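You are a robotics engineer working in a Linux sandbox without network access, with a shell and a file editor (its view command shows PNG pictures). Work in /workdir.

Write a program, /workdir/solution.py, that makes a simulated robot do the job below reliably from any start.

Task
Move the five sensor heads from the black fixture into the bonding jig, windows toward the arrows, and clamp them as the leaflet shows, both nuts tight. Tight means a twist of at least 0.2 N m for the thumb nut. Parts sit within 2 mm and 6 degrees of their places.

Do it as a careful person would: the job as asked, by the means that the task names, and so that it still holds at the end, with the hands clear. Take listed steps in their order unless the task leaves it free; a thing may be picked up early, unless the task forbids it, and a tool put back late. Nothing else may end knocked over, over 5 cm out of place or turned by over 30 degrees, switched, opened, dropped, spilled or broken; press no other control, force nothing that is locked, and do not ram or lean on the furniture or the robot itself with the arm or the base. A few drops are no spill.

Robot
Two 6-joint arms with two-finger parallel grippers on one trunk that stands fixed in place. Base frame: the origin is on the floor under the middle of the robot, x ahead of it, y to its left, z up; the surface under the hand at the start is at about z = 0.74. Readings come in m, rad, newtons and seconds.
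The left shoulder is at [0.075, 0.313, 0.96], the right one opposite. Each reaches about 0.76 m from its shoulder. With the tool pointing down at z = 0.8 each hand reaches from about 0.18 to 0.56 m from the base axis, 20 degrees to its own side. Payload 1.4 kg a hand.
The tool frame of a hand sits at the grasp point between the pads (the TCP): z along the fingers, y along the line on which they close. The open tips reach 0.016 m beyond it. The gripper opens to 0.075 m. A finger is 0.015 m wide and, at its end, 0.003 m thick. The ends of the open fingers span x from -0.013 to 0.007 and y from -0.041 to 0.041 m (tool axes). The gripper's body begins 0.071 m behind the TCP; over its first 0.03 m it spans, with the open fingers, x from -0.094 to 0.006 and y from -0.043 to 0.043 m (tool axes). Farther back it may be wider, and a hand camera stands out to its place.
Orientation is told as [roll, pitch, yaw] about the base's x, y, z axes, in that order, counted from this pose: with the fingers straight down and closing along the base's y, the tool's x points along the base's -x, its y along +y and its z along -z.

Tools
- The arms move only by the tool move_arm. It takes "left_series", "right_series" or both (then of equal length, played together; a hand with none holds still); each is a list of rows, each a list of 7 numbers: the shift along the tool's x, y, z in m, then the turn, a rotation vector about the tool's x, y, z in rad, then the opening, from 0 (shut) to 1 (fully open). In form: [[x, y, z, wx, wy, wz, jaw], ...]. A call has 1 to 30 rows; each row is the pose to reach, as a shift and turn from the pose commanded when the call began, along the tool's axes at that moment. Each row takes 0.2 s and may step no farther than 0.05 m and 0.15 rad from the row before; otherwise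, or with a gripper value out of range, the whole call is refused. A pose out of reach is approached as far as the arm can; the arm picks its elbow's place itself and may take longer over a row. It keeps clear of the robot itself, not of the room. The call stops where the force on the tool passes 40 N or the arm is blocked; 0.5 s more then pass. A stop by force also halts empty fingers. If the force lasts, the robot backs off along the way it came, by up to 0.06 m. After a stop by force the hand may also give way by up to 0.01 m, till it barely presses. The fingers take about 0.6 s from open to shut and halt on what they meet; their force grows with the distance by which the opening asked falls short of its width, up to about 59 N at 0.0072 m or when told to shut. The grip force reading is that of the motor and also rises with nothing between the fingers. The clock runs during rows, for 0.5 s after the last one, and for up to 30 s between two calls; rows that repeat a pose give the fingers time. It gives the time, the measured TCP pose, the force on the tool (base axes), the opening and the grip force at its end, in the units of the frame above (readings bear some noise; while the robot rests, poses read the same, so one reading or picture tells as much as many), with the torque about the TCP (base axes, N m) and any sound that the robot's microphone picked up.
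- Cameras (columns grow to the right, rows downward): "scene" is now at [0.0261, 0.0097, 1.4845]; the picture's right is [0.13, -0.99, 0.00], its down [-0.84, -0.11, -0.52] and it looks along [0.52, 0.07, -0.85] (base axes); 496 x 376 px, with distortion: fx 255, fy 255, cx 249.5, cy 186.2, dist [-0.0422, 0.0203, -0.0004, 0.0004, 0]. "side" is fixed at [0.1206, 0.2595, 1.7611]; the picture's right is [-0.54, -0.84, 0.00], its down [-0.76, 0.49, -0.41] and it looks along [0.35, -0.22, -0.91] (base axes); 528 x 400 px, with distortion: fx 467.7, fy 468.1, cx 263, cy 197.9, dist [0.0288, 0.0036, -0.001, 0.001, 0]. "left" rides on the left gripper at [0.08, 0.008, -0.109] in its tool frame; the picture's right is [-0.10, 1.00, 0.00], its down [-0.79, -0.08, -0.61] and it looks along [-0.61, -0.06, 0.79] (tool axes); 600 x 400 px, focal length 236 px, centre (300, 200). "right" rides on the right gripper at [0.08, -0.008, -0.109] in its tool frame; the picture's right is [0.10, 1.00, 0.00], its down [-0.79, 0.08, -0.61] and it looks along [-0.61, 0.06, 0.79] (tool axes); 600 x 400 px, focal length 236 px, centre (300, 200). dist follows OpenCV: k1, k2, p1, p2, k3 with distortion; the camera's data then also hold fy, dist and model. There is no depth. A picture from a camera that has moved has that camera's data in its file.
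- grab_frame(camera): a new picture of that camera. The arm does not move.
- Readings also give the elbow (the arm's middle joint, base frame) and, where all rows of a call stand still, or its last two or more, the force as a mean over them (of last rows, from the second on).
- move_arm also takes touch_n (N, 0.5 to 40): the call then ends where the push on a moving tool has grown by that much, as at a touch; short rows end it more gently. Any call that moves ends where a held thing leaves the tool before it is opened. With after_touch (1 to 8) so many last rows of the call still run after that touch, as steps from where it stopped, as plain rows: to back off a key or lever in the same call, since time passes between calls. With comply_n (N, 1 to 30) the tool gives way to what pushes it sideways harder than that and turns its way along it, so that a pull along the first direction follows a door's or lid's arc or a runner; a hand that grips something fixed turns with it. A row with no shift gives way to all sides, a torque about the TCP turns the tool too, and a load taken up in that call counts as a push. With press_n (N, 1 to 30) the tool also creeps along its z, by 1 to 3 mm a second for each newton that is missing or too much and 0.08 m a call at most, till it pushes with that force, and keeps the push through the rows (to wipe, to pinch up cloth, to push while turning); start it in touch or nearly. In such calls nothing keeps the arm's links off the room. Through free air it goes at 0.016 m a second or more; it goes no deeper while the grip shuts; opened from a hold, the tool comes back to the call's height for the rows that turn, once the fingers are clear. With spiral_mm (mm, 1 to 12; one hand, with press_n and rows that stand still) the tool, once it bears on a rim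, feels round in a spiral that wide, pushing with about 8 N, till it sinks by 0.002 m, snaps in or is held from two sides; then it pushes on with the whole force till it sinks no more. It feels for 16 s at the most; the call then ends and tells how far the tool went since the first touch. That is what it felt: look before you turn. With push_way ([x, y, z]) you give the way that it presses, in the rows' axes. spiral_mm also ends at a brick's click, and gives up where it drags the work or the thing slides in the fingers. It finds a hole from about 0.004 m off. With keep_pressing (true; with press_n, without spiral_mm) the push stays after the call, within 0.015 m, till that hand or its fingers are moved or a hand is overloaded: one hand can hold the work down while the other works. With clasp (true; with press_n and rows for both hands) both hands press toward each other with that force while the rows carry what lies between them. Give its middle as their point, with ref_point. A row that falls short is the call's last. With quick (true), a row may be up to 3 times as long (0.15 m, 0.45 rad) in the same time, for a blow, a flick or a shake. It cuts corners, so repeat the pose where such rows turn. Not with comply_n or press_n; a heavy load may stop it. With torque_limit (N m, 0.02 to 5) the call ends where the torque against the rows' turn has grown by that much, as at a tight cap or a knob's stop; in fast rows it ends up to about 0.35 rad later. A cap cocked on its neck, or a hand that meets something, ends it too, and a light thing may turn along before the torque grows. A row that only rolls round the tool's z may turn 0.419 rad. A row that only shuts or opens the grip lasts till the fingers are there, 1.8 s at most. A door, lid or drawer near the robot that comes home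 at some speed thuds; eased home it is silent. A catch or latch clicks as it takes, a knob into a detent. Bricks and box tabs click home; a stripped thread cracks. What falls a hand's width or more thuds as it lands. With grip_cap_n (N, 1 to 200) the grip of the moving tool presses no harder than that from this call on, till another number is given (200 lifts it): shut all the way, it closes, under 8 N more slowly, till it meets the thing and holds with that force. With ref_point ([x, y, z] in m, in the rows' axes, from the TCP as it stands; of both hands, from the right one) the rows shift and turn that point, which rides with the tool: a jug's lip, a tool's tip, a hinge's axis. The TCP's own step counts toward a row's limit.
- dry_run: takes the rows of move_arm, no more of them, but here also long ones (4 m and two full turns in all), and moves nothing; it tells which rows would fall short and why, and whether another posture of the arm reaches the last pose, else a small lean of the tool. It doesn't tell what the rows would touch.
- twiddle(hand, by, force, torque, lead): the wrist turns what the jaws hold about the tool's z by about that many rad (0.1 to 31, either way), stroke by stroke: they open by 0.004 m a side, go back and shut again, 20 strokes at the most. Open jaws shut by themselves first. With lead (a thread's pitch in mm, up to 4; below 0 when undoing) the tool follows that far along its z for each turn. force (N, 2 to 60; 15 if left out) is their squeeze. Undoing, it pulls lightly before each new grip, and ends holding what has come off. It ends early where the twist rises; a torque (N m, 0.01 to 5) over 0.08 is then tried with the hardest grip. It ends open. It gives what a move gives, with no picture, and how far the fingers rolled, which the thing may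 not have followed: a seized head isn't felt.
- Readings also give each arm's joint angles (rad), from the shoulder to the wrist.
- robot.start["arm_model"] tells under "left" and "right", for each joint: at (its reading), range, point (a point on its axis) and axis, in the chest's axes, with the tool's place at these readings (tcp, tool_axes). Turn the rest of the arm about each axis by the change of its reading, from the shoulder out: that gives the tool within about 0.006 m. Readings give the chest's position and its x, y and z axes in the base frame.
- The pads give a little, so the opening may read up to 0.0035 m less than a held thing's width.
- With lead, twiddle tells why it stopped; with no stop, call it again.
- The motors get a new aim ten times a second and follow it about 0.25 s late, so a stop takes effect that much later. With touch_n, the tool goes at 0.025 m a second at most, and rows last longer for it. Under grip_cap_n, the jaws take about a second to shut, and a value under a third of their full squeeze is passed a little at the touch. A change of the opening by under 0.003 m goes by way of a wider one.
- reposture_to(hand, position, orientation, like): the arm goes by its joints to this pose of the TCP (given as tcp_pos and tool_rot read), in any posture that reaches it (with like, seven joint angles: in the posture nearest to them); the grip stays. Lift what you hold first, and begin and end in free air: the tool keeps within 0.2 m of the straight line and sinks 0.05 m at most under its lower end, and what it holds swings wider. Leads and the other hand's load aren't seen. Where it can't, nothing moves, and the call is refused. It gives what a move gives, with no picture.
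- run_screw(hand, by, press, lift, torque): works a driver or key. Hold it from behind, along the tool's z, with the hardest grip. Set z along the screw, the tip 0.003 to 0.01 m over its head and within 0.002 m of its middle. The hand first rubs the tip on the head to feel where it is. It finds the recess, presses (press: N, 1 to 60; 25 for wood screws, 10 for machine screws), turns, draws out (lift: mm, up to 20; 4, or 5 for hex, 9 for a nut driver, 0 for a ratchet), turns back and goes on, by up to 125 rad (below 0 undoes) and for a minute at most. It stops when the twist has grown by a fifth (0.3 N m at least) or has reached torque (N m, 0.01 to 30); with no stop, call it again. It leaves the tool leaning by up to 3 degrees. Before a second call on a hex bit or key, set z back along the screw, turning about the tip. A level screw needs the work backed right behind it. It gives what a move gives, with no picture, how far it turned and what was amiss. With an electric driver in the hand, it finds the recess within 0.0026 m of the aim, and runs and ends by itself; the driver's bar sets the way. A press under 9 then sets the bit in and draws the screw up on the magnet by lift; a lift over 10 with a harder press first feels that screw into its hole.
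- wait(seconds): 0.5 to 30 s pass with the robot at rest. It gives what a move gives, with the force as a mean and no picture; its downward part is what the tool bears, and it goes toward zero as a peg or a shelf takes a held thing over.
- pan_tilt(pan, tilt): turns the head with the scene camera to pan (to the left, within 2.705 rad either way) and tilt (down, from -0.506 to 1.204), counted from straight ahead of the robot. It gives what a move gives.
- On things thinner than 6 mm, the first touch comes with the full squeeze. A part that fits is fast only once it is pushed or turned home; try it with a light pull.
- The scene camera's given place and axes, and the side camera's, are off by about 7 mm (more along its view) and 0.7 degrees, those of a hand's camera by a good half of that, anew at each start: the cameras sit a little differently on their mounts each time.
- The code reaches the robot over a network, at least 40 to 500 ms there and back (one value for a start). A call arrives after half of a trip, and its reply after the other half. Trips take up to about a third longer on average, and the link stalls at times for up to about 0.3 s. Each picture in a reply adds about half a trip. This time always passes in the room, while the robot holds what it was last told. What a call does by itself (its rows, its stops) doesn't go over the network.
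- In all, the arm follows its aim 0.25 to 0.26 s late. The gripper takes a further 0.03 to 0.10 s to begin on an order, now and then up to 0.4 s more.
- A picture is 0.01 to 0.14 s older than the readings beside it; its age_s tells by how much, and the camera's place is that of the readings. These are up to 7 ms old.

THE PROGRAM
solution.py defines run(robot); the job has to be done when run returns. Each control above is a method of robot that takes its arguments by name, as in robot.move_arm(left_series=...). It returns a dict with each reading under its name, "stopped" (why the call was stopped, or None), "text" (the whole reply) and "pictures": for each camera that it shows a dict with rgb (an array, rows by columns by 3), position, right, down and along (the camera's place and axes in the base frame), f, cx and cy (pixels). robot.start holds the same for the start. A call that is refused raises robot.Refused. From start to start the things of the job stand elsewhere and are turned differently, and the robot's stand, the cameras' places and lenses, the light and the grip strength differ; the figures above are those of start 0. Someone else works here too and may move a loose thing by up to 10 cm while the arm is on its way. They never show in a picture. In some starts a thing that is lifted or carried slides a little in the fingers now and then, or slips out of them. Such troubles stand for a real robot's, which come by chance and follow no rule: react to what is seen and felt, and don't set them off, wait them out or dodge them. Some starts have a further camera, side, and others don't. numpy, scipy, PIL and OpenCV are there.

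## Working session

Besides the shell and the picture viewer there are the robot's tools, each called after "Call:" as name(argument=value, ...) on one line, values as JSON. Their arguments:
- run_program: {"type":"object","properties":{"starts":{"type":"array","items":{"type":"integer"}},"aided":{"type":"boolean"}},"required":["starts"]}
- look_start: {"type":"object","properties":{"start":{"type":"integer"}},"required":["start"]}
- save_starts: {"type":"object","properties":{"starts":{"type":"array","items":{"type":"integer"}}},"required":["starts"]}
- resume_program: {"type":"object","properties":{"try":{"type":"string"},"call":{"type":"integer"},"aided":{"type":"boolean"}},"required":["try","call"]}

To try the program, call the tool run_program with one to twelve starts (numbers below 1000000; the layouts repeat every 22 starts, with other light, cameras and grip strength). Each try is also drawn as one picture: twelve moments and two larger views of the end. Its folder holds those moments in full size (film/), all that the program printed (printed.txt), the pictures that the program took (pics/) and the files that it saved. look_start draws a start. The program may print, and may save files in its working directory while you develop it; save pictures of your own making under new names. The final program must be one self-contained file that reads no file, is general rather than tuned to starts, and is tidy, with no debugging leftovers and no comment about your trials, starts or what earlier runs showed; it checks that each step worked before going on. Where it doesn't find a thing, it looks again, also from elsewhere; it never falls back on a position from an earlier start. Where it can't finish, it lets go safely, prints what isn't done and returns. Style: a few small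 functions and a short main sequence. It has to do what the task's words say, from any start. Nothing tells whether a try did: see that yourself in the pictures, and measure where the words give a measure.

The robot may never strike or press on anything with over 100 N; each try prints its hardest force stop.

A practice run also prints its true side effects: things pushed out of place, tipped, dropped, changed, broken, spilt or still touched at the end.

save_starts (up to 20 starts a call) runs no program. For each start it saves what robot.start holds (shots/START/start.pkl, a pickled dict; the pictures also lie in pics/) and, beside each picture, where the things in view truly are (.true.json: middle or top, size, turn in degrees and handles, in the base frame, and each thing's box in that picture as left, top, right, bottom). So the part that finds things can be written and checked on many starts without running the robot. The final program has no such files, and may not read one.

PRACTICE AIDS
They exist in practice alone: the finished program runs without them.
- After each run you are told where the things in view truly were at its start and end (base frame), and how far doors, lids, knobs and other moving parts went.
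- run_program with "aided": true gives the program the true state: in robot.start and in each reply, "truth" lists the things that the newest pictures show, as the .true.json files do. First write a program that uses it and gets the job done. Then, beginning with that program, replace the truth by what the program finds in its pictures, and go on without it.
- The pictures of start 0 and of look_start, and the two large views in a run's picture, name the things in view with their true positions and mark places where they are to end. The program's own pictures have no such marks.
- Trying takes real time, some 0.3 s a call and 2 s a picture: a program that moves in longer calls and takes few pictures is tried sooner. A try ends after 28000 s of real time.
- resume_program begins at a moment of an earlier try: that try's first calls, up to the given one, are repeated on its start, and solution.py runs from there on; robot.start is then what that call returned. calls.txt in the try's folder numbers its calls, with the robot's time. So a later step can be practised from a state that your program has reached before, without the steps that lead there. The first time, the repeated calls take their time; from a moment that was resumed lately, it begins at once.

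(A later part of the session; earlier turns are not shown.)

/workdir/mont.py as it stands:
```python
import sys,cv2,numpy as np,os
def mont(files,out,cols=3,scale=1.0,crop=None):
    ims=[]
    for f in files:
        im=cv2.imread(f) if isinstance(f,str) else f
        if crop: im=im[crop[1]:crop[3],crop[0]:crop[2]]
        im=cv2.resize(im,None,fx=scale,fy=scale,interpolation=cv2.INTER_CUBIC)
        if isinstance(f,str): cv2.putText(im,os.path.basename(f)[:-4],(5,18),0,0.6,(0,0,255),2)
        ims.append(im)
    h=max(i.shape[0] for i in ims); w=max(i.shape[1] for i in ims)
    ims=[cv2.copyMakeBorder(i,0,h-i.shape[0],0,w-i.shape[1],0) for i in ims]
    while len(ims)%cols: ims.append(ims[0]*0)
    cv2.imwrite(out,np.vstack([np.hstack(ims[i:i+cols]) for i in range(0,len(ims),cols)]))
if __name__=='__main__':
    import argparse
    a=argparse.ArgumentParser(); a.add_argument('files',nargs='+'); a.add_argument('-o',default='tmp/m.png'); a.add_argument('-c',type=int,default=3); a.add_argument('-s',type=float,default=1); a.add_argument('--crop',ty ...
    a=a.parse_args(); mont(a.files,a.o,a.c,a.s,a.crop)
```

View /workdir/tmp/m.png

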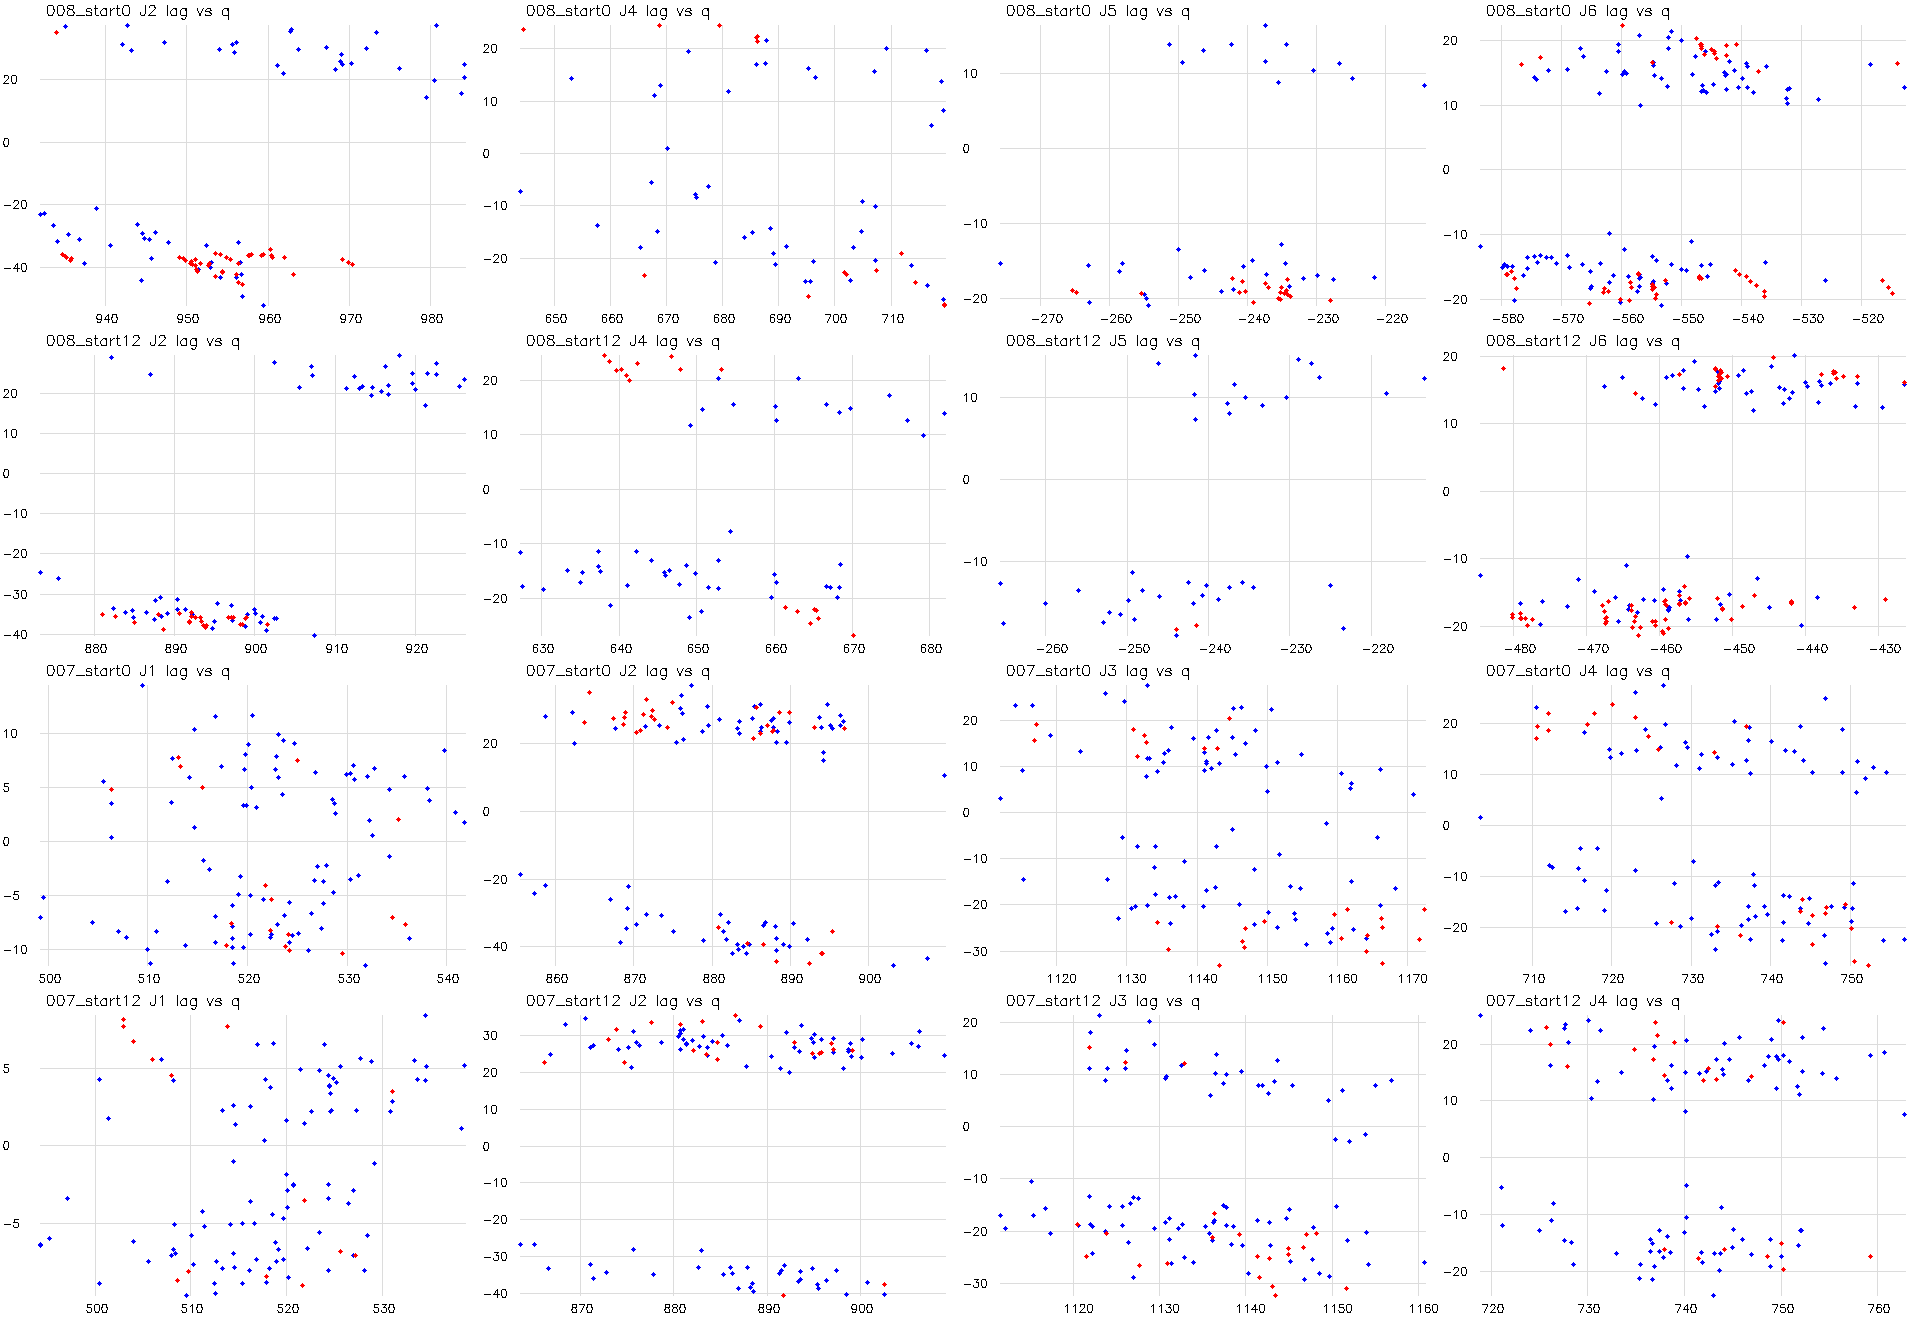

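```bash
cd /workdir && ls && ls src runs tmp | head -80 && wc -l src/*.py && cat src/a_geom.py src/b_vision.py
```

```text
an.py
cal1.py
cal2.py
cal3.py
dv.py
harness.py
lib0.py
mk.py
mont.py
p1.py
p2.py
p3.py
pics
probes_p4.py
runs
shots
solution.py
src
stack.py
start0
tmp
trk.py
vis0.py
runs:
003_start3
004_start0
005_start0
006_start0
007_start0
007_start12
008_start0
008_start12

src:
a_geom.py
b_vision.py
c_arm.py
d_cal.py

tmp:
a.png
a12.png
an.py
at0.png
b.png
ba.py
good.pkl
jigp.pkl
k.py
k2.py
kp.py
lay.py
layouts.pkl
m.png
m_scene0.png
m_scene1.png
m_side0.png
m_side1.png
obs0.pkl
obs12.pkl
reach.py
t1.py
t2.py
t3.py
t4.py
t5.py
t6.py
t7.py
t8.py
tips.py
views.pkl
z.py
   62 src/a_geom.py
  160 src/b_vision.py
  198 src/c_arm.py
   57 src/d_cal.py
  477 total
"""Loads five sensor heads into the bonding jig and clamps them: heads, pads, bar, thumb nuts.

All places are told in the jig's frame: the origin is the middle of its plate's top, the arrows
point along -x, z is up. Poses are 4 x 4 matrices; units are m, rad, N and s.
"""
import itertools

import cv2
import numpy as np
from numpy.linalg import inv, norm
from scipy.spatial import ConvexHull
from scipy.spatial.transform import Rotation

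MM, DEG = 1e-3, np.pi / 180
EX, EY, EZ = np.eye(3)
TABLE = -12 * MM


class Trouble(Exception):
    """A step did not work."""


# ---------------------------------------------------------------- geometry

def pose(shift=(0, 0, 0), turn=(0, 0, 0)):
    T = np.eye(4)
    T[:3, :3], T[:3, 3] = cv2.Rodrigues(np.array(turn, float))[0], shift
    return T


def twist(T):
    """The shift and rotation vector of a pose."""
    return np.r_[T[:3, 3], Rotation.from_matrix(T[:3, :3]).as_rotvec()]


def apply(T, points):
    return np.asarray(points) @ T[:3, :3].T + T[:3, 3]


def carried(T):
    """Turns a small motion of a frame into that of a frame that rides on it at T."""
    R = T[:3, :3].T
    return np.block([[R, R @ np.cross(np.eye(3), T[:3, 3]).T], [0 * R, R]])


def flat(x, y, z, yaw=0.0):
    return pose((x, y, z), yaw * EZ)


def heading(T):
    return np.arctan2(T[1, 0], T[0, 0])


def downward(yaw, lean=0.0, roll=0.0):
    """A tool that points down, leant away from its camera and rolled sideways."""
    return pose(turn=yaw * EZ) @ pose(turn=roll * EX) @ pose(turn=(np.pi - lean) * EY)


def spread(shift, turn):
    """Six tolerances from mm and degrees, each given for all axes or for x, y, z."""
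    return np.r_[np.ones(3) * shift * MM, np.ones(3) * turn * DEG]

def block(length, width, low, high):
    """The corners of an upright box about the z axis."""
    return np.array(list(itertools.product((-length / 2, length / 2), (-width / 2, width / 2), (low, high))))


def solid(points):
    """The bounding planes of the convex body around some points."""
    return np.unique(ConvexHull(points).equations.round(7), axis=0)


def outside(planes, points):
    return (points @ planes[:, :3].T + planes[:, 3]).max(-1)


def hidden(planes, eye, points, margin):
    """Which points a body, grown by margin, hides from the eye."""
    a = planes[:, :3] @ eye + planes[:, 3] - margin
    b = points @ planes[:, :3].T + planes[:, 3] - margin
    t = a / np.where(a == b, 1e-12, a - b)
    return np.where(a >= b, t, 0).max(1).clip(0) < np.where(a < b, t, 1).min(1).clip(None, 1)


# ---------------------------------------------------------------- what the things look like

BLUER, GREENER, BRIGHTER, ANY = np.array([-1., 0, 1]), np.array([-.5, 1, -.5]), np.ones(3) / 3, np.zeros(3)
EDGE, OUTLINE, CREASE = (0, 1, 1), (0, 1, 0), (0, 0, 1)


def line(a, b, faces, tint, shown, step):
    """Samples along an edge (in mm): place, direction, the normals of its two faces, the change of
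    colour on its way out, and whether it shows when none, one or both of the faces do."""
    a, b = np.array(a, float), np.array(b, float)
    n = max(1, int(norm(b - a) / step))
    return [np.r_[(a + (b - a) * (k + .5) / n) * MM, (b - a) / norm(b - a), *faces, tint, shown] for k in range(n)]


def prism(corners, top, bottom=None, tint=ANY, shown=EDGE, step=2.0):
    """The edges of an upright prism on a counter-clockwise polygon; without bottom, of its top alone."""
    ring = np.array(corners, float)
    sides = np.roll(ring, -1, 0) - ring
    normals = np.c_[sides[:, 1], -sides[:, 0], 0 * ring[:, 0]] / norm(sides, axis=1)[:, None]
    rows = []
    for a, b, n, before in zip(ring, ring + sides, normals, np.roll(normals, 1, 0)):
        rows += line([*a, top], [*b, top], (EZ, n), tint, shown, step)
        if bottom is not None:
            rows += line([*a, bottom], [*b, bottom], (-EZ, n), tint, shown, step)
            rows += line([*a, bottom], [*a, top], (before, n), tint, OUTLINE, step)
    return rows


def oblong(length, width, x=0.0, y=0.0):
    return [(x + i * length / 2, y + j * width / 2) for i, j in ((-1, -1), (1, -1), (1, 1), (-1, 1))]


def circle(radius, x=0.0, y=0.0, n=24):
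    a = np.arange(n) * 2 * np.pi / n
    return np.c_[x + radius * np.cos(a), y + radius * np.sin(a)]


POCKETS = np.arange(-2, 3) * 36.0
STUDS = np.array([-108.0, 108.0])


def jig_edges():
    rows = prism(oblong(95, 269), -.6, tint=BLUER, shown=OUTLINE, step=6)
    rows += prism(oblong(35.7, 183.6), 3.5, step=6) + prism(oblong(8, 110, -40.85), 0, step=7)
    for y in POCKETS:
        rows += prism([(-31.7, y), (-21.4, y - 5.7), (-21.4, y + 5.7)], 0, tint=-BLUER, step=3)
        for rim in oblong(27.2, 19.3, 0, y), oblong(23.2, 15.2, 0, y)[::-1]:
            rows += prism(rim, 5.85, tint=-BRIGHTER, shown=CREASE, step=6)
    for y in STUDS:
        rows += prism(circle(5.9, 0, y), 21.6, shown=CREASE) + prism(circle(2.07, 0, y, 8), 43, shown=OUTLINE)
        rows += [row for row in prism(circle(2.97, 0, y), 40, 26) if row[5] > .9]
    for x, y in oblong(75.9, 250):
        rows += prism(circle(1.85, x, y, 8), 4, tint=BRIGHTER)
    return np.array(rows)


JIG_EDGES = jig_edges()


# ---------------------------------------------------------------- pictures

class Picture:
    """A camera's picture, with the camera's pose and the bodies that stand in its view."""

    def __init__(self, data, camera, screens=()):
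        self.rgb = data["rgb"].astype(np.float32)
        self.camera, self.screens = camera, list(screens)
        self.focal = np.array([data["f"], data.get("fy", data["f"])])
        self.centre = np.array([data["cx"], data["cy"]])
        self.lens = data.get("dist", np.zeros(5))

    def project(self, points):
        """The pixels of points, and which of them lie in the picture."""
        c = apply(inv(self.camera), points)
        x, y = np.moveaxis(c[..., :2] / np.maximum(c[..., 2:], 1e-3), -1, 0).clip(-2, 2)
        k1, k2, p1, p2, k3 = self.lens
        r = x * x + y * y
        g = 1 + r * (k1 + r * (k2 + r * k3))
        px = np.stack([x * g + 2 * p1 * x * y + p2 * (r + 2 * x * x),
                       y * g + 2 * p2 * x * y + p1 * (r + 2 * y * y)], -1) * self.focal + self.centre
        return px, (px > 3).all(-1) & (px < np.array(self.rgb.shape[1::-1]) - 4).all(-1)

    def colours(self, px):
        px = px.astype(np.float32)
        return cv2.remap(self.rgb, px[..., 0], px[..., 1], cv2.INTER_CUBIC).clip(0, 255)

    def showing(self, edges, T, margin):
        """The edge samples of a thing at T that the camera can see."""
        eye, points = self.camera[:3, 3], apply(T, edges[:, :3])
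        back = apply(inv(T), eye) - edges[:, :3]
        faces = ((back * edges[:, 6:9]).sum(1) > 0).astype(int) + ((back * edges[:, 9:12]).sum(1) > 0)
        keep = (edges[np.arange(len(edges)), 15 + faces] > 0) & self.project(points)[1]
        for planes in self.screens:
            keep &= ~hidden(planes, eye, points, margin)
        return edges[keep]

    def find_edges(self, edges, T, reach):
        """For each sample: its normal in the picture, the nearest fitting edge along it, and if there is one."""
        px, ahead, out = (self.project(apply(T, edges[:, :3] + 1e-4 * d))[0]
                          for d in (0, edges[:, 3:6], edges[:, 6:9] + edges[:, 9:12]))
        along = (ahead - px) / (norm(ahead - px, axis=1)[:, None] + 1e-12)
        normal = along[:, ::-1] * (1, -1)
        normal *= np.where((normal * (out - px)).sum(1) < 0, -1, 1)[:, None]
        s = np.arange(-reach - 1, reach + 1.1, .5)
        grid = px[:, None] + s[:, None] * normal[:, None]
        profile = np.mean([self.colours(grid + k * along[:, None]) for k in (-1, 0, 1)], 0)
        rise = norm(profile[:, 2:] - profile[:, :-2], axis=2)
        shade = np.log(profile + 12)
        tinted = ((shade[:, 2:] - shade[:, :-2]) * edges[:, None, 12:15]).sum(2) > .025
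        tinted |= ~edges[:, 12:15].any(1)[:, None]
        a, b, c = rise[:, :-2], rise[:, 1:-1], rise[:, 2:]
        score = np.sqrt(b) * ((b >= a) & (b > c) & (b > 6) & tinted[:, 1:-1]) * np.exp(-(s[2:-2] / reach) ** 2)
        offset = s[2:-2] + .25 * (a - c) / np.minimum(a - 2 * b + c, -1e-6)
        found = px + offset[np.arange(len(px)), score.argmax(1)][:, None] * normal
        return normal, found, score.max(1) > 0

    def fit(self, edges, guess, doubt, reaches=(6, 3, 2, 1.5), about=np.eye(4), margin=MM):
        """The pose at which a thing's edges match the picture, and which samples do. The guess is
        good to within doubt, which is told for a frame that rides on the thing at about."""
        T, trust = guess, carried(about).T @ np.diag(doubt ** -2) @ carried(about)
        for reach in reaches:
            seen = self.showing(edges, T, margin)
            if len(seen) < 10:
                return guess, np.zeros(1, bool)
            normal, found, good = self.find_edges(seen, T, reach)
            if reach > 4:
                good &= seen[:, 12:15].any(1) & (seen[:, 16] > 0)
            for _ in range(4):
                miss = ((self.project(apply(T, seen[:, :3]))[0] - found) * normal).sum(1)
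                M = inv(self.camera) @ T
                c = apply(M, seen[:, :3])
                g = np.c_[normal, -(normal * c[:, :2]).sum(1) / c[:, 2]] @ M[:3, :3] * self.focal[0] / c[:, 2:]
                J, scale = np.c_[g, np.cross(seen[:, :3], g)], reach / 3
                w = good / (scale * (1 + (miss / scale) ** 2)) ** 2
                step = np.linalg.solve(J.T @ (J * w[:, None]) + trust, J.T @ (w * miss) + trust @ twist(inv(guess) @ T))
                T = T @ pose(-step[:3], -step[3:])
        return T, good & (np.abs(miss) < .7)
```

```bash
cd /workdir && cat src/c_arm.py src/d_cal.py
```

```text
# ---------------------------------------------------------------- the arms

LINKS = [(0, 0, 0), (.02, 0, 0), (0, 0, .264), (-.06, 0, .245), (0, 0, .074), (0, 0, 0)]
AXES = np.array([EZ, EY, EY, EY, EX, EZ])
REACH = np.array([.044, 0, .16635])
LOWEST, HIGHEST = np.array([-2, -1.5, .36, -1.52, -1.5, -2.04]), np.array([2, 2, 3, 1.52, 1.5, 2.04])
FRICTION = np.array([8, 32, 18, 17, 15, 16]) * 1e-3
JITTER = np.array([2.5, 4, 4, 3, 2, 2]) * 1e-3
PLAY = np.array([2.6, .5, .7, .3, 1.6, 1.3]) * 1e-3
RELAX = .5
ERRORS = np.r_[[.01, .01, .01, .06, .05, .03], [.03] * 6, spread(1, .7), spread(np.array([15, 15, 3]), np.array([.3, .3, 1.5]))]


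def forward(q):
    """The tool's pose at joint angles q, and how it moves (in its own axes) with each joint."""
    T, joints = np.eye(4), []
    for link, axis, angle in zip(LINKS, AXES, q):
        T = T @ pose(link, axis * angle)
        joints.append(np.r_[T[:3, 3], T[:3, :3] @ axis])
    T = T @ pose(REACH)
    places, axes = np.hsplit(np.array(joints), 2)
    return T, np.hstack([np.cross(axes, T[:3, 3] - places) @ T[:3, :3], axes @ T[:3, :3]]).T


def backward(T):
    """The joint angles of a tool pose, elbow up; out of reach, the arm is stretched toward it."""
    x, y, z = T[:3, 3] - T[:3, :3] @ REACH
    yaw = np.arctan2(y, x)
    M = flat(0, 0, 0, -yaw) @ T
    pitch = np.arctan2(M[0, 2], M[2, 2]) % (2 * np.pi)
    out, up = np.hypot(x, y) - .02 - .074 * np.sin(pitch), z - .074 * np.cos(pitch)
    upper, fore = .264, np.hypot(.06, .245)
    bend = np.arccos(np.clip((out ** 2 + up ** 2 - upper ** 2 - fore ** 2) / (2 * upper * fore), -1, 1))
    shoulder = np.arctan2(out, up) - np.arctan2(fore * np.sin(bend), upper + fore * np.cos(bend))
    elbow = bend + np.arctan2(.06, .245)
    return np.array([yaw, shoulder, elbow, pitch - shoulder - elbow, -np.arcsin(M[1, 2]), np.arctan2(M[1, 0], M[1, 1])])


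def levers(q):
    """How far the weight of the hand hangs out from each joint."""
    T, J = forward(q)
    return -(T[:3, :3] @ (carried(pose((-.03, 0, -.1))) @ J)[:3])[2]


TIP = np.array([7, 0, 15.5]) * MM
FINGER = np.array([(7, 0, 16), (7, 3, 16), (3, 0, 16), (3, 3, 16), (-13, 0, -6), (-13, 8, -6),
                   (7, 0, -60), (7, 28, -60), (-60, 0, -60), (-60, 28, -60)]) * MM
PALM = np.array(list(itertools.product((-94, 7), (-50, 50), (-62, -130)))) * MM


def camera_pose(data):
    axes = Rotation.from_matrix(np.array([data["right"], data["down"], data["along"]]).T)
    return pose(data["position"], axes.as_rotvec())


def fingers(gap):
    return [(FINGER + (0, gap / 2, 0)) * (1, side, 1) for side in (-1, 1)]


class Arm:
    """An arm with its hand camera. It learns from pictures of the jig where its tool truly is."""

    def __init__(self, robot, side):
        self.robot, self.side, self.sign = robot, side, 1 if side == "left" else -1
        self.base = pose((.06, .3 * self.sign, .96))
        self.root, self.errors, self.fix, self.views = self.base, np.zeros(len(ERRORS)), np.eye(4), []
        self.jaw, self.link, self.command = 1.0, np.zeros(6), None
        self.read(robot.start)
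        self.mount = inv(self.base @ forward(self.q)[0]) @ camera_pose(robot.start["pictures"][side])

    def read(self, reply):
        """Takes over a reply's readings; the tool's pose adds digits to the joint angles."""
        a = np.array(reply[self.side + "_joint angles"])
        q = np.array([-self.sign * a[0], a[1], a[3], a[4], -self.sign * (a[5] - np.pi / 2), -self.sign * a[6]])
        turn = Rotation.from_euler("xyz", reply[self.side + "_tool_rot"]).as_rotvec()
        T, J = forward(q)
        miss = twist(inv(self.base @ T) @ pose(reply[self.side + "_tcp_pos"], turn) @ downward(0))
        w = np.array([5, 5, 5, 1, 1, 1.])
        self.q = q + np.linalg.lstsq(np.vstack([J * w[:, None], np.eye(6)]), np.r_[w * miss, np.zeros(6)])[0]
        push = 0 * q if self.command is None else self.command - self.q
        self.link = np.clip(np.where(np.abs(push) > .003, self.q - push * 10, self.link), self.q - PLAY, self.q + PLAY)
        self.gap, self.stopped = reply[self.side + "_finger_gap"], reply["stopped"]

    # where the tool is

    def model(self, link):
        """The tool's true pose, and how it changes with the joints and with the arm's errors."""
        offset, sag, hand, stand = self.errors.reshape(4, 6)
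        lever, X = levers(link), pose(hand[:3], hand[3:])
        T, J = forward(link + offset + sag * lever)
        J = carried(X) @ J
        return self.root @ pose(stand[:3], stand[3:]) @ T @ X, J, np.hstack([J, J * lever, np.eye(6), carried(T @ X)])

    def learn(self, tool):
        """Fits the arm's errors to one more pose at which the tool was seen."""
        if all(np.abs(self.link - link).max() > .05 for link, _ in self.views):
            self.views.append((self.link, tool))
            w = 1 / spread(.7, .2)
            for _ in range(2):
                A, b = [np.diag(1 / ERRORS)], [-self.errors / ERRORS]
                for link, seen in self.views:
                    T, _, change = self.model(link)
                    A.append(change * w[:, None])
                    b.append(twist(inv(T) @ seen) * w)
                self.errors += np.linalg.lstsq(np.vstack(A), np.concatenate(b))[0]

    @property
    def tool(self):
        return self.fix @ self.model(self.link)[0]

    def joints(self, T):
        """The joint angles that put the tool at T."""
        offset, sag, hand, stand = self.errors.reshape(4, 6)
        q = backward(inv(self.fix @ self.root @ pose(stand[:3], stand[3:])) @ T @ inv(pose(hand[:3], hand[3:])))
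        return q - offset - sag * levers(q)

    def room(self, T):
        """How far the joints are from their limits with the tool at T."""
        q = self.joints(T)
        return np.minimum(q - LOWEST, HIGHEST - q).min()

    def grab(self):
        return self.robot.grab_frame(camera=self.side)["pictures"][self.side]

    def picture(self, data, bodies=()):
        hand = [solid(apply(self.tool, points)) for points in (*fingers(self.gap), PALM)]
        return Picture(data, self.tool @ self.mount, [*hand, *bodies])

    # moving

    def send(self, commands, jaw=None, hold=2, **options):
        """Commands the joints through a series of angles."""
        self.jaw = self.jaw if jaw is None else float(np.clip(jaw / .075, 0, 1))
        series = [self.command]
        for q in np.clip(commands, LOWEST, HIGHEST):
            step = twist(inv(forward(series[-1])[0]) @ forward(q)[0])
            series += list(np.linspace(series[-1], q, 2 + int(max(norm(step[:3]) / .046, norm(step[3:]) / .14)))[1:])
        series = series[1:] + series[-1:] * hold
        for part in np.array_split(series, 1 + len(series) // 22):
            origin = inv(forward(self.command)[0])
            rows = [[*twist(origin @ forward(q)[0]).tolist(), self.jaw] for q in part]
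            self.command = part[-1]
            self.read(self.robot.move_arm(**{self.side + "_series": rows}, **options))

    def follow(self, path, **options):
        """Takes the joints through a series of angles, leading each by its friction."""
        way = np.clip(np.diff([self.q, *path], axis=0) / .002, -1, 1)
        self.send(path + way * FRICTION, **options)

    def line(self, start, end, step):
        """Joint angles that take the tool straight from start to end."""
        a, b = self.joints(start), self.joints(end)
        n = 1 + int(max(norm(end[:3, 3] - start[:3, 3]) / step, np.abs(b - a).max() / (3 * step)))
        path = []
        for t in np.arange(1, n + 1) / n:
            T = self.fix @ self.model(a + t * (b - a))[0]
            T[:3, 3] = start[:3, 3] + t * (end[:3, 3] - start[:3, 3])
            path.append(self.joints(T))
        return path

    def slide(self, T, step=.01, **options):
        self.follow(self.line(self.tool, T, step), **options)

    def travel(self, T, height=.085, **options):
        """Goes to T by way of a height that clears all on the table."""
        stops = [self.tool, *(pose((0, 0, max(0, height - X[2, 3]))) @ X for X in (self.tool, T)), T]
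        path = [q for a, b, step in zip(stops, stops[1:], (.025, .04, .015)) for q in self.line(a, b, step)]
        self.follow(path, hold=3, **options)

    def repost(self, T):
        """Goes to a pose of the readings by the joints, which also settles what is commanded."""
        self.command = q = backward(inv(self.base) @ T)
        like = [-self.sign * q[0], q[1], 0, q[2], q[3], np.pi / 2 - self.sign * q[4], -self.sign * q[5]]
        turn = Rotation.from_matrix((T @ inv(downward(0)))[:3, :3]).as_euler("xyz")
        self.read(self.robot.reposture_to(hand=self.side, position=T[:3, 3].tolist(), orientation=turn.tolist(),
                                          like=list(map(float, like))))

    def parking(self):
        return pose((.19, .55 * self.sign, .96)) @ downward(self.sign * 1.0)

    def correction(self, goal, tolerance, about=np.eye(4), slack=0.0):
        """The steps of a few joints that best bring the tool to goal, and how many tolerances it is off now.
        The tolerance is for a frame that rides on the tool; the shoulder may be off by slack."""
        miss = carried(about) @ twist(inv(self.tool) @ goal)
        J = carried(about) @ self.model(self.link)[1]
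        W = inv(np.linalg.cholesky(np.diag(tolerance ** 2) + np.outer(J[:, 1], J[:, 1]) * slack ** 2))
        miss, J, options = W @ miss, W @ J, []
        for moved in itertools.product((0, 1), repeat=6):
            step = np.linalg.solve((J * moved).T @ (J * moved) + np.eye(6) / .03 ** 2, (J * moved).T @ miss)
            options.append((norm(miss - J @ step) ** 2 + norm(J * moved * JITTER) ** 2 + 1e-3 * sum(moved), step))
        return min(options[1:], key=lambda option: option[0])[1], norm(miss)

    def nudge(self, step, **options):
        """Moves some joints by a small step; the others are left stuck."""
        way = np.sign(step) * (np.abs(step) > 1e-6)
        rest = self.q + np.clip(self.command - self.q, -RELAX * FRICTION, RELAX * FRICTION)
        self.send([np.where(way, self.link + step + way * (PLAY + FRICTION), rest)], **options)

# ---------------------------------------------------------------- calibration

def viewpoint(arm, target, turn=0.0, lean=.2, distance=.2, above=.12):
    """A tool pose from which the camera sees target beside the fingers, turned from straight out."""
    x, y = np.asarray(target[:2]) - arm.root[:2, 3]
    for turn, lean, distance in np.linspace((turn, lean, distance), (turn / 3, .8, distance + .08), 12):
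        T = downward(np.arctan2(y, x) + turn, lean)
        T[:3, 3] = target - apply(T @ arm.mount, np.array([0, -above - .12, 1]) * distance)
        if arm.room(T) > .12:
            break
    return T


def find_fingertips(arm, shots):
    """Corrects the camera's place on the hand by where the open fingers end in its pictures."""
    grey = np.mean([shot["rgb"][140:230, 190:410] for shot in shots], axis=(0, 3))
    tips = []
    for k, half in enumerate(np.hsplit(cv2.resize(grey, None, fx=4, fy=4, interpolation=cv2.INTER_CUBIC), 2)):
        level = (np.median(half[:60]) + np.percentile(half[-60:], 10)) / 2
        labels = cv2.connectedComponents((half < level).astype(np.uint8))[1]
        v, u = np.nonzero(labels == np.bincount(labels[-1])[1:].argmax() + 1)
        tips.append(((u[v < v.min() + 8].mean() + .5) / 4 + 189.5 + 110 * k, v.min() / 4 + 139.5))
    rays = np.c_[(np.array(tips) - (shots[0]["cx"], shots[0]["cy"])) / shots[0]["f"], (1, 1)] @ arm.mount[:3, :3].T
    depths = np.linalg.lstsq((rays * [[-1], [1]]).T, (arm.gap + 3.3 * MM) * EY)[0]
    arm.mount[:3, 3] = TIP - depths @ rays / 2


def calibrate(arm):
    """Looks at the jig from several sides, to learn where the fingers and the camera truly are."""
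    tour = []
    for turn, lean, distance in ((-.4, .3, .26), (-.9, .2, .2), (-.4, .6, .2), (0, .15, .19), (.5, .5, .21), (1.1, .3, .2)):
        arm.travel(viewpoint(arm, np.zeros(3), -arm.sign * turn, lean, distance), jaw=.075)
        tour.append((arm.link, arm.grab()))
    find_fingertips(arm, [shot for _, shot in tour])
    for arm.link, shot in tour:
        picture, fits = arm.picture(shot), []
        for a, b in itertools.product(range(-2, 3) if len(arm.views) < 2 else (-.5, 0, .5), repeat=2):
            guess = picture.camera @ pose(turn=(a * .05, b * .05, 0)) @ inv(picture.camera)
            fits.append(picture.fit(JIG_EDGES, guess, spread(20, 6), (12, 12, 8, 4, 2, 1.5)))
        jig, matched = max(fits, key=lambda fit: fit[1].sum())
        if matched.mean() > .65:
            arm.learn(inv(jig) @ arm.tool)
    if len(arm.views) < 4:
        raise Trouble(f"the {arm.side} camera does not find the jig")


def look(arm, bodies=()):
    """A picture by the hand's camera; where it shows the jig, that tells where the tool is."""
    arm.fix, shot = np.eye(4), arm.grab()
    jig, matched = arm.picture(shot, bodies).fit(JIG_EDGES, np.eye(4), spread(1.5, .5), about=arm.tool)
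    if matched.mean() > .6 and matched.sum() > 60:
        tool = inv(jig) @ arm.tool
        if matched.sum() > 200:
            arm.learn(tool)
        arm.fix = tool @ inv(arm.tool)
    return arm.picture(shot, bodies)
```

```bash
cd /workdir && cat mk.py harness.py probes_p4.py dv.py
```

```text
import sys,glob
body=''.join(open(f).read().rstrip('\n')+'\n\n\n' for f in sorted(glob.glob('/workdir/src/*.py'))).rstrip('\n')+'\n'
for f in sys.argv[1:]: body+='\n\n'+open(f).read()
open('/workdir/solution.py','w').write(body); compile(body,'s','exec'); print(len(body.splitlines()),'lines')

# ======== development harness
import pickle, time as _time
np.set_printoptions(precision=2, suppress=True, linewidth=200)
LOG=[]
def note(tag,**k): LOG.append(dict(tag=tag,n=Spy.n,**k))
def tw(T): return twist(T)/spread(1,1)
class Spy:
    n=0
    def __init__(s,r): s.r=r; s.start=r.start; s.Refused=r.Refused; s.last=r.start; s.truth=r.start.get('truth'); LOG.append(dict(tag='start',n=0,r=r.start))
    def __getattr__(s,name):
        def f(**k):
            r=getattr(s.r,name)(**k); Spy.n+=1
            if 'time' in r: s.last=r
            if r.get('truth'): s.truth=r['truth']
            LOG.append(dict(tag='call',n=Spy.n,name=name,args=k,r={a:b for a,b in r.items()}))
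            if r.get('stopped'): print('STOP',Spy.n,name,r['stopped'])
            return r
        return f
_run=run
def run(robot):
    try: _run(Spy(robot))
    finally: pickle.dump(LOG,open('log.pkl','wb'))
def setup(robot,both=True):
    H=np.array([t['centre'] for t in robot.start['truth'] if t['name']=='sensor head'])
    jig=flat(np.median(H[:,0])-.02,H[:,1].max()-.363,.752)
    arms=[Arm(robot,s) for s in('left','right')]
    for a in arms: a.repost(a.parking()); a.root=inv(jig)@a.base
    for a in arms[::-1] if both else arms[:1]:
        calibrate(a); print(a.side,len(a.views),a.mount[:3,3]*1000,a.errors*1000)
        if a.side=='right': a.travel(inv(jig)@a.parking())
    return jig,arms
def run(robot):
    global RELAX
    jig,(L,R)=setup(robot)
    rng=np.random.default_rng(0)
    P=pose((0,0.03,.045))@downward(0,.42); part=pose((0,0,.012))@inv(downward(0,.42))
    L.travel(P,jaw=.013); look(L); print('arrive',tw(inv(L.tool)@P))
    for RELAX in (1.2,.5,0):
      for t in range(8):
        G=pose(rng.uniform(-.004,.004,3),rng.uniform(-.015,.015,3))@P; ms=[]
        for i in range(8):
            step,m=L.correction(G,spread(.4,np.array([1,1,1])),part,.003); ms.append(m)
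            if m<1: break
            l0=L.link; t0=L.tool; c0=L.command; L.nudge(step); t1=L.tool
            if i%2 or True: look(L)
            note('nudge',step=step,l0=l0,l1=L.link,q=L.q,c0=c0,c=L.command,t0=t0,t1=t1,t2=L.tool,relax=RELAX,J=L.model(L.link)[1])
        l0=L.link; t0=L.tool; c0=L.command; step=np.array([0,.016,0,0,0,0]); L.nudge(step); t1=L.tool; look(L)
        note('down',step=step,l0=l0,l1=L.link,q=L.q,c0=c0,c=L.command,t0=t0,t1=t1,t2=L.tool,relax=RELAX,J=L.model(L.link)[1])
        print(RELAX,np.array(ms),'down',(L.link-l0)*1000)
    P=pose((-.02,-0.02,.035))@downward(0,.2)
    L.travel(pose((-.02,0.04,.035))@downward(0,.25),jaw=.03); p=look(L); note('self',tool=L.tool,cam=p.camera)
    for d,lean in((.24,.75),(.2,.75)):
        T=downward(1.35,lean); T[:3,3]=np.array([-.03,.04,.04])-apply(T@R.mount,np.array([0,-.3,1])*d)
        print('room',R.room(T),T[:3,3])
        R.travel(T,height=.05,jaw=.075); p=look(R); note('side',cam=p.camera,tool=L.tool,gap=L.gap)
import sys,pickle,time,glob,os; sys.path.insert(0,'/workdir')
from mont import mont
for f in sorted(glob.glob('/workdir/src/*.py')): exec(compile(open(f).read(),f,'exec'))
np.set_printoptions(precision=2,suppress=True,linewidth=200)
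def camT(pic):
    R=np.array([pic['right'],pic['down'],pic['along']]).T
    u,_,v=np.linalg.svd(R); T=np.eye(4); T[:3,:3]=u@v; T[:3,3]=pic['position']; return T
def tw(T): return twist(T)/spread(1,1)
def overlay(pic,items,s=3,box=None,margin=MM,gamma=1):
    im=cv2.resize((255*(pic.rgb[...,::-1]/255)**gamma).astype(np.uint8),None,fx=s,fy=s,interpolation=cv2.INTER_CUBIC)
    allp=[]
    for (E,T),col in zip(items,itertools.cycle([(0,0,255),(0,255,0),(255,0,255),(0,255,255)])):
        X=pic.showing(E,T,margin)[:,:3] if E.shape[1]>3 else E
        if len(X)==0: continue
        px=pic.project(apply(T,X))[0]; allp.append(px)
        for p in (px+.5)*s-.5:
            if np.abs(p).max()<9000: cv2.circle(im,(int(p[0]*16),int(p[1]*16)),14,col,-1,cv2.LINE_AA,4)
    if box:
        c=(allp[-1].min(0)+allp[-1].max(0))/2*s if allp else np.array([300,200])*s
        im=cv2.getRectSubPix(im,(box[0]*s,box[1]*s),(float(round(c[0]))+.5,float(round(c[1]))+.5))
    return im
def label(im,t): cv2.putText(im,t,(5,18),0,.55,(0,0,255),2); return im
```

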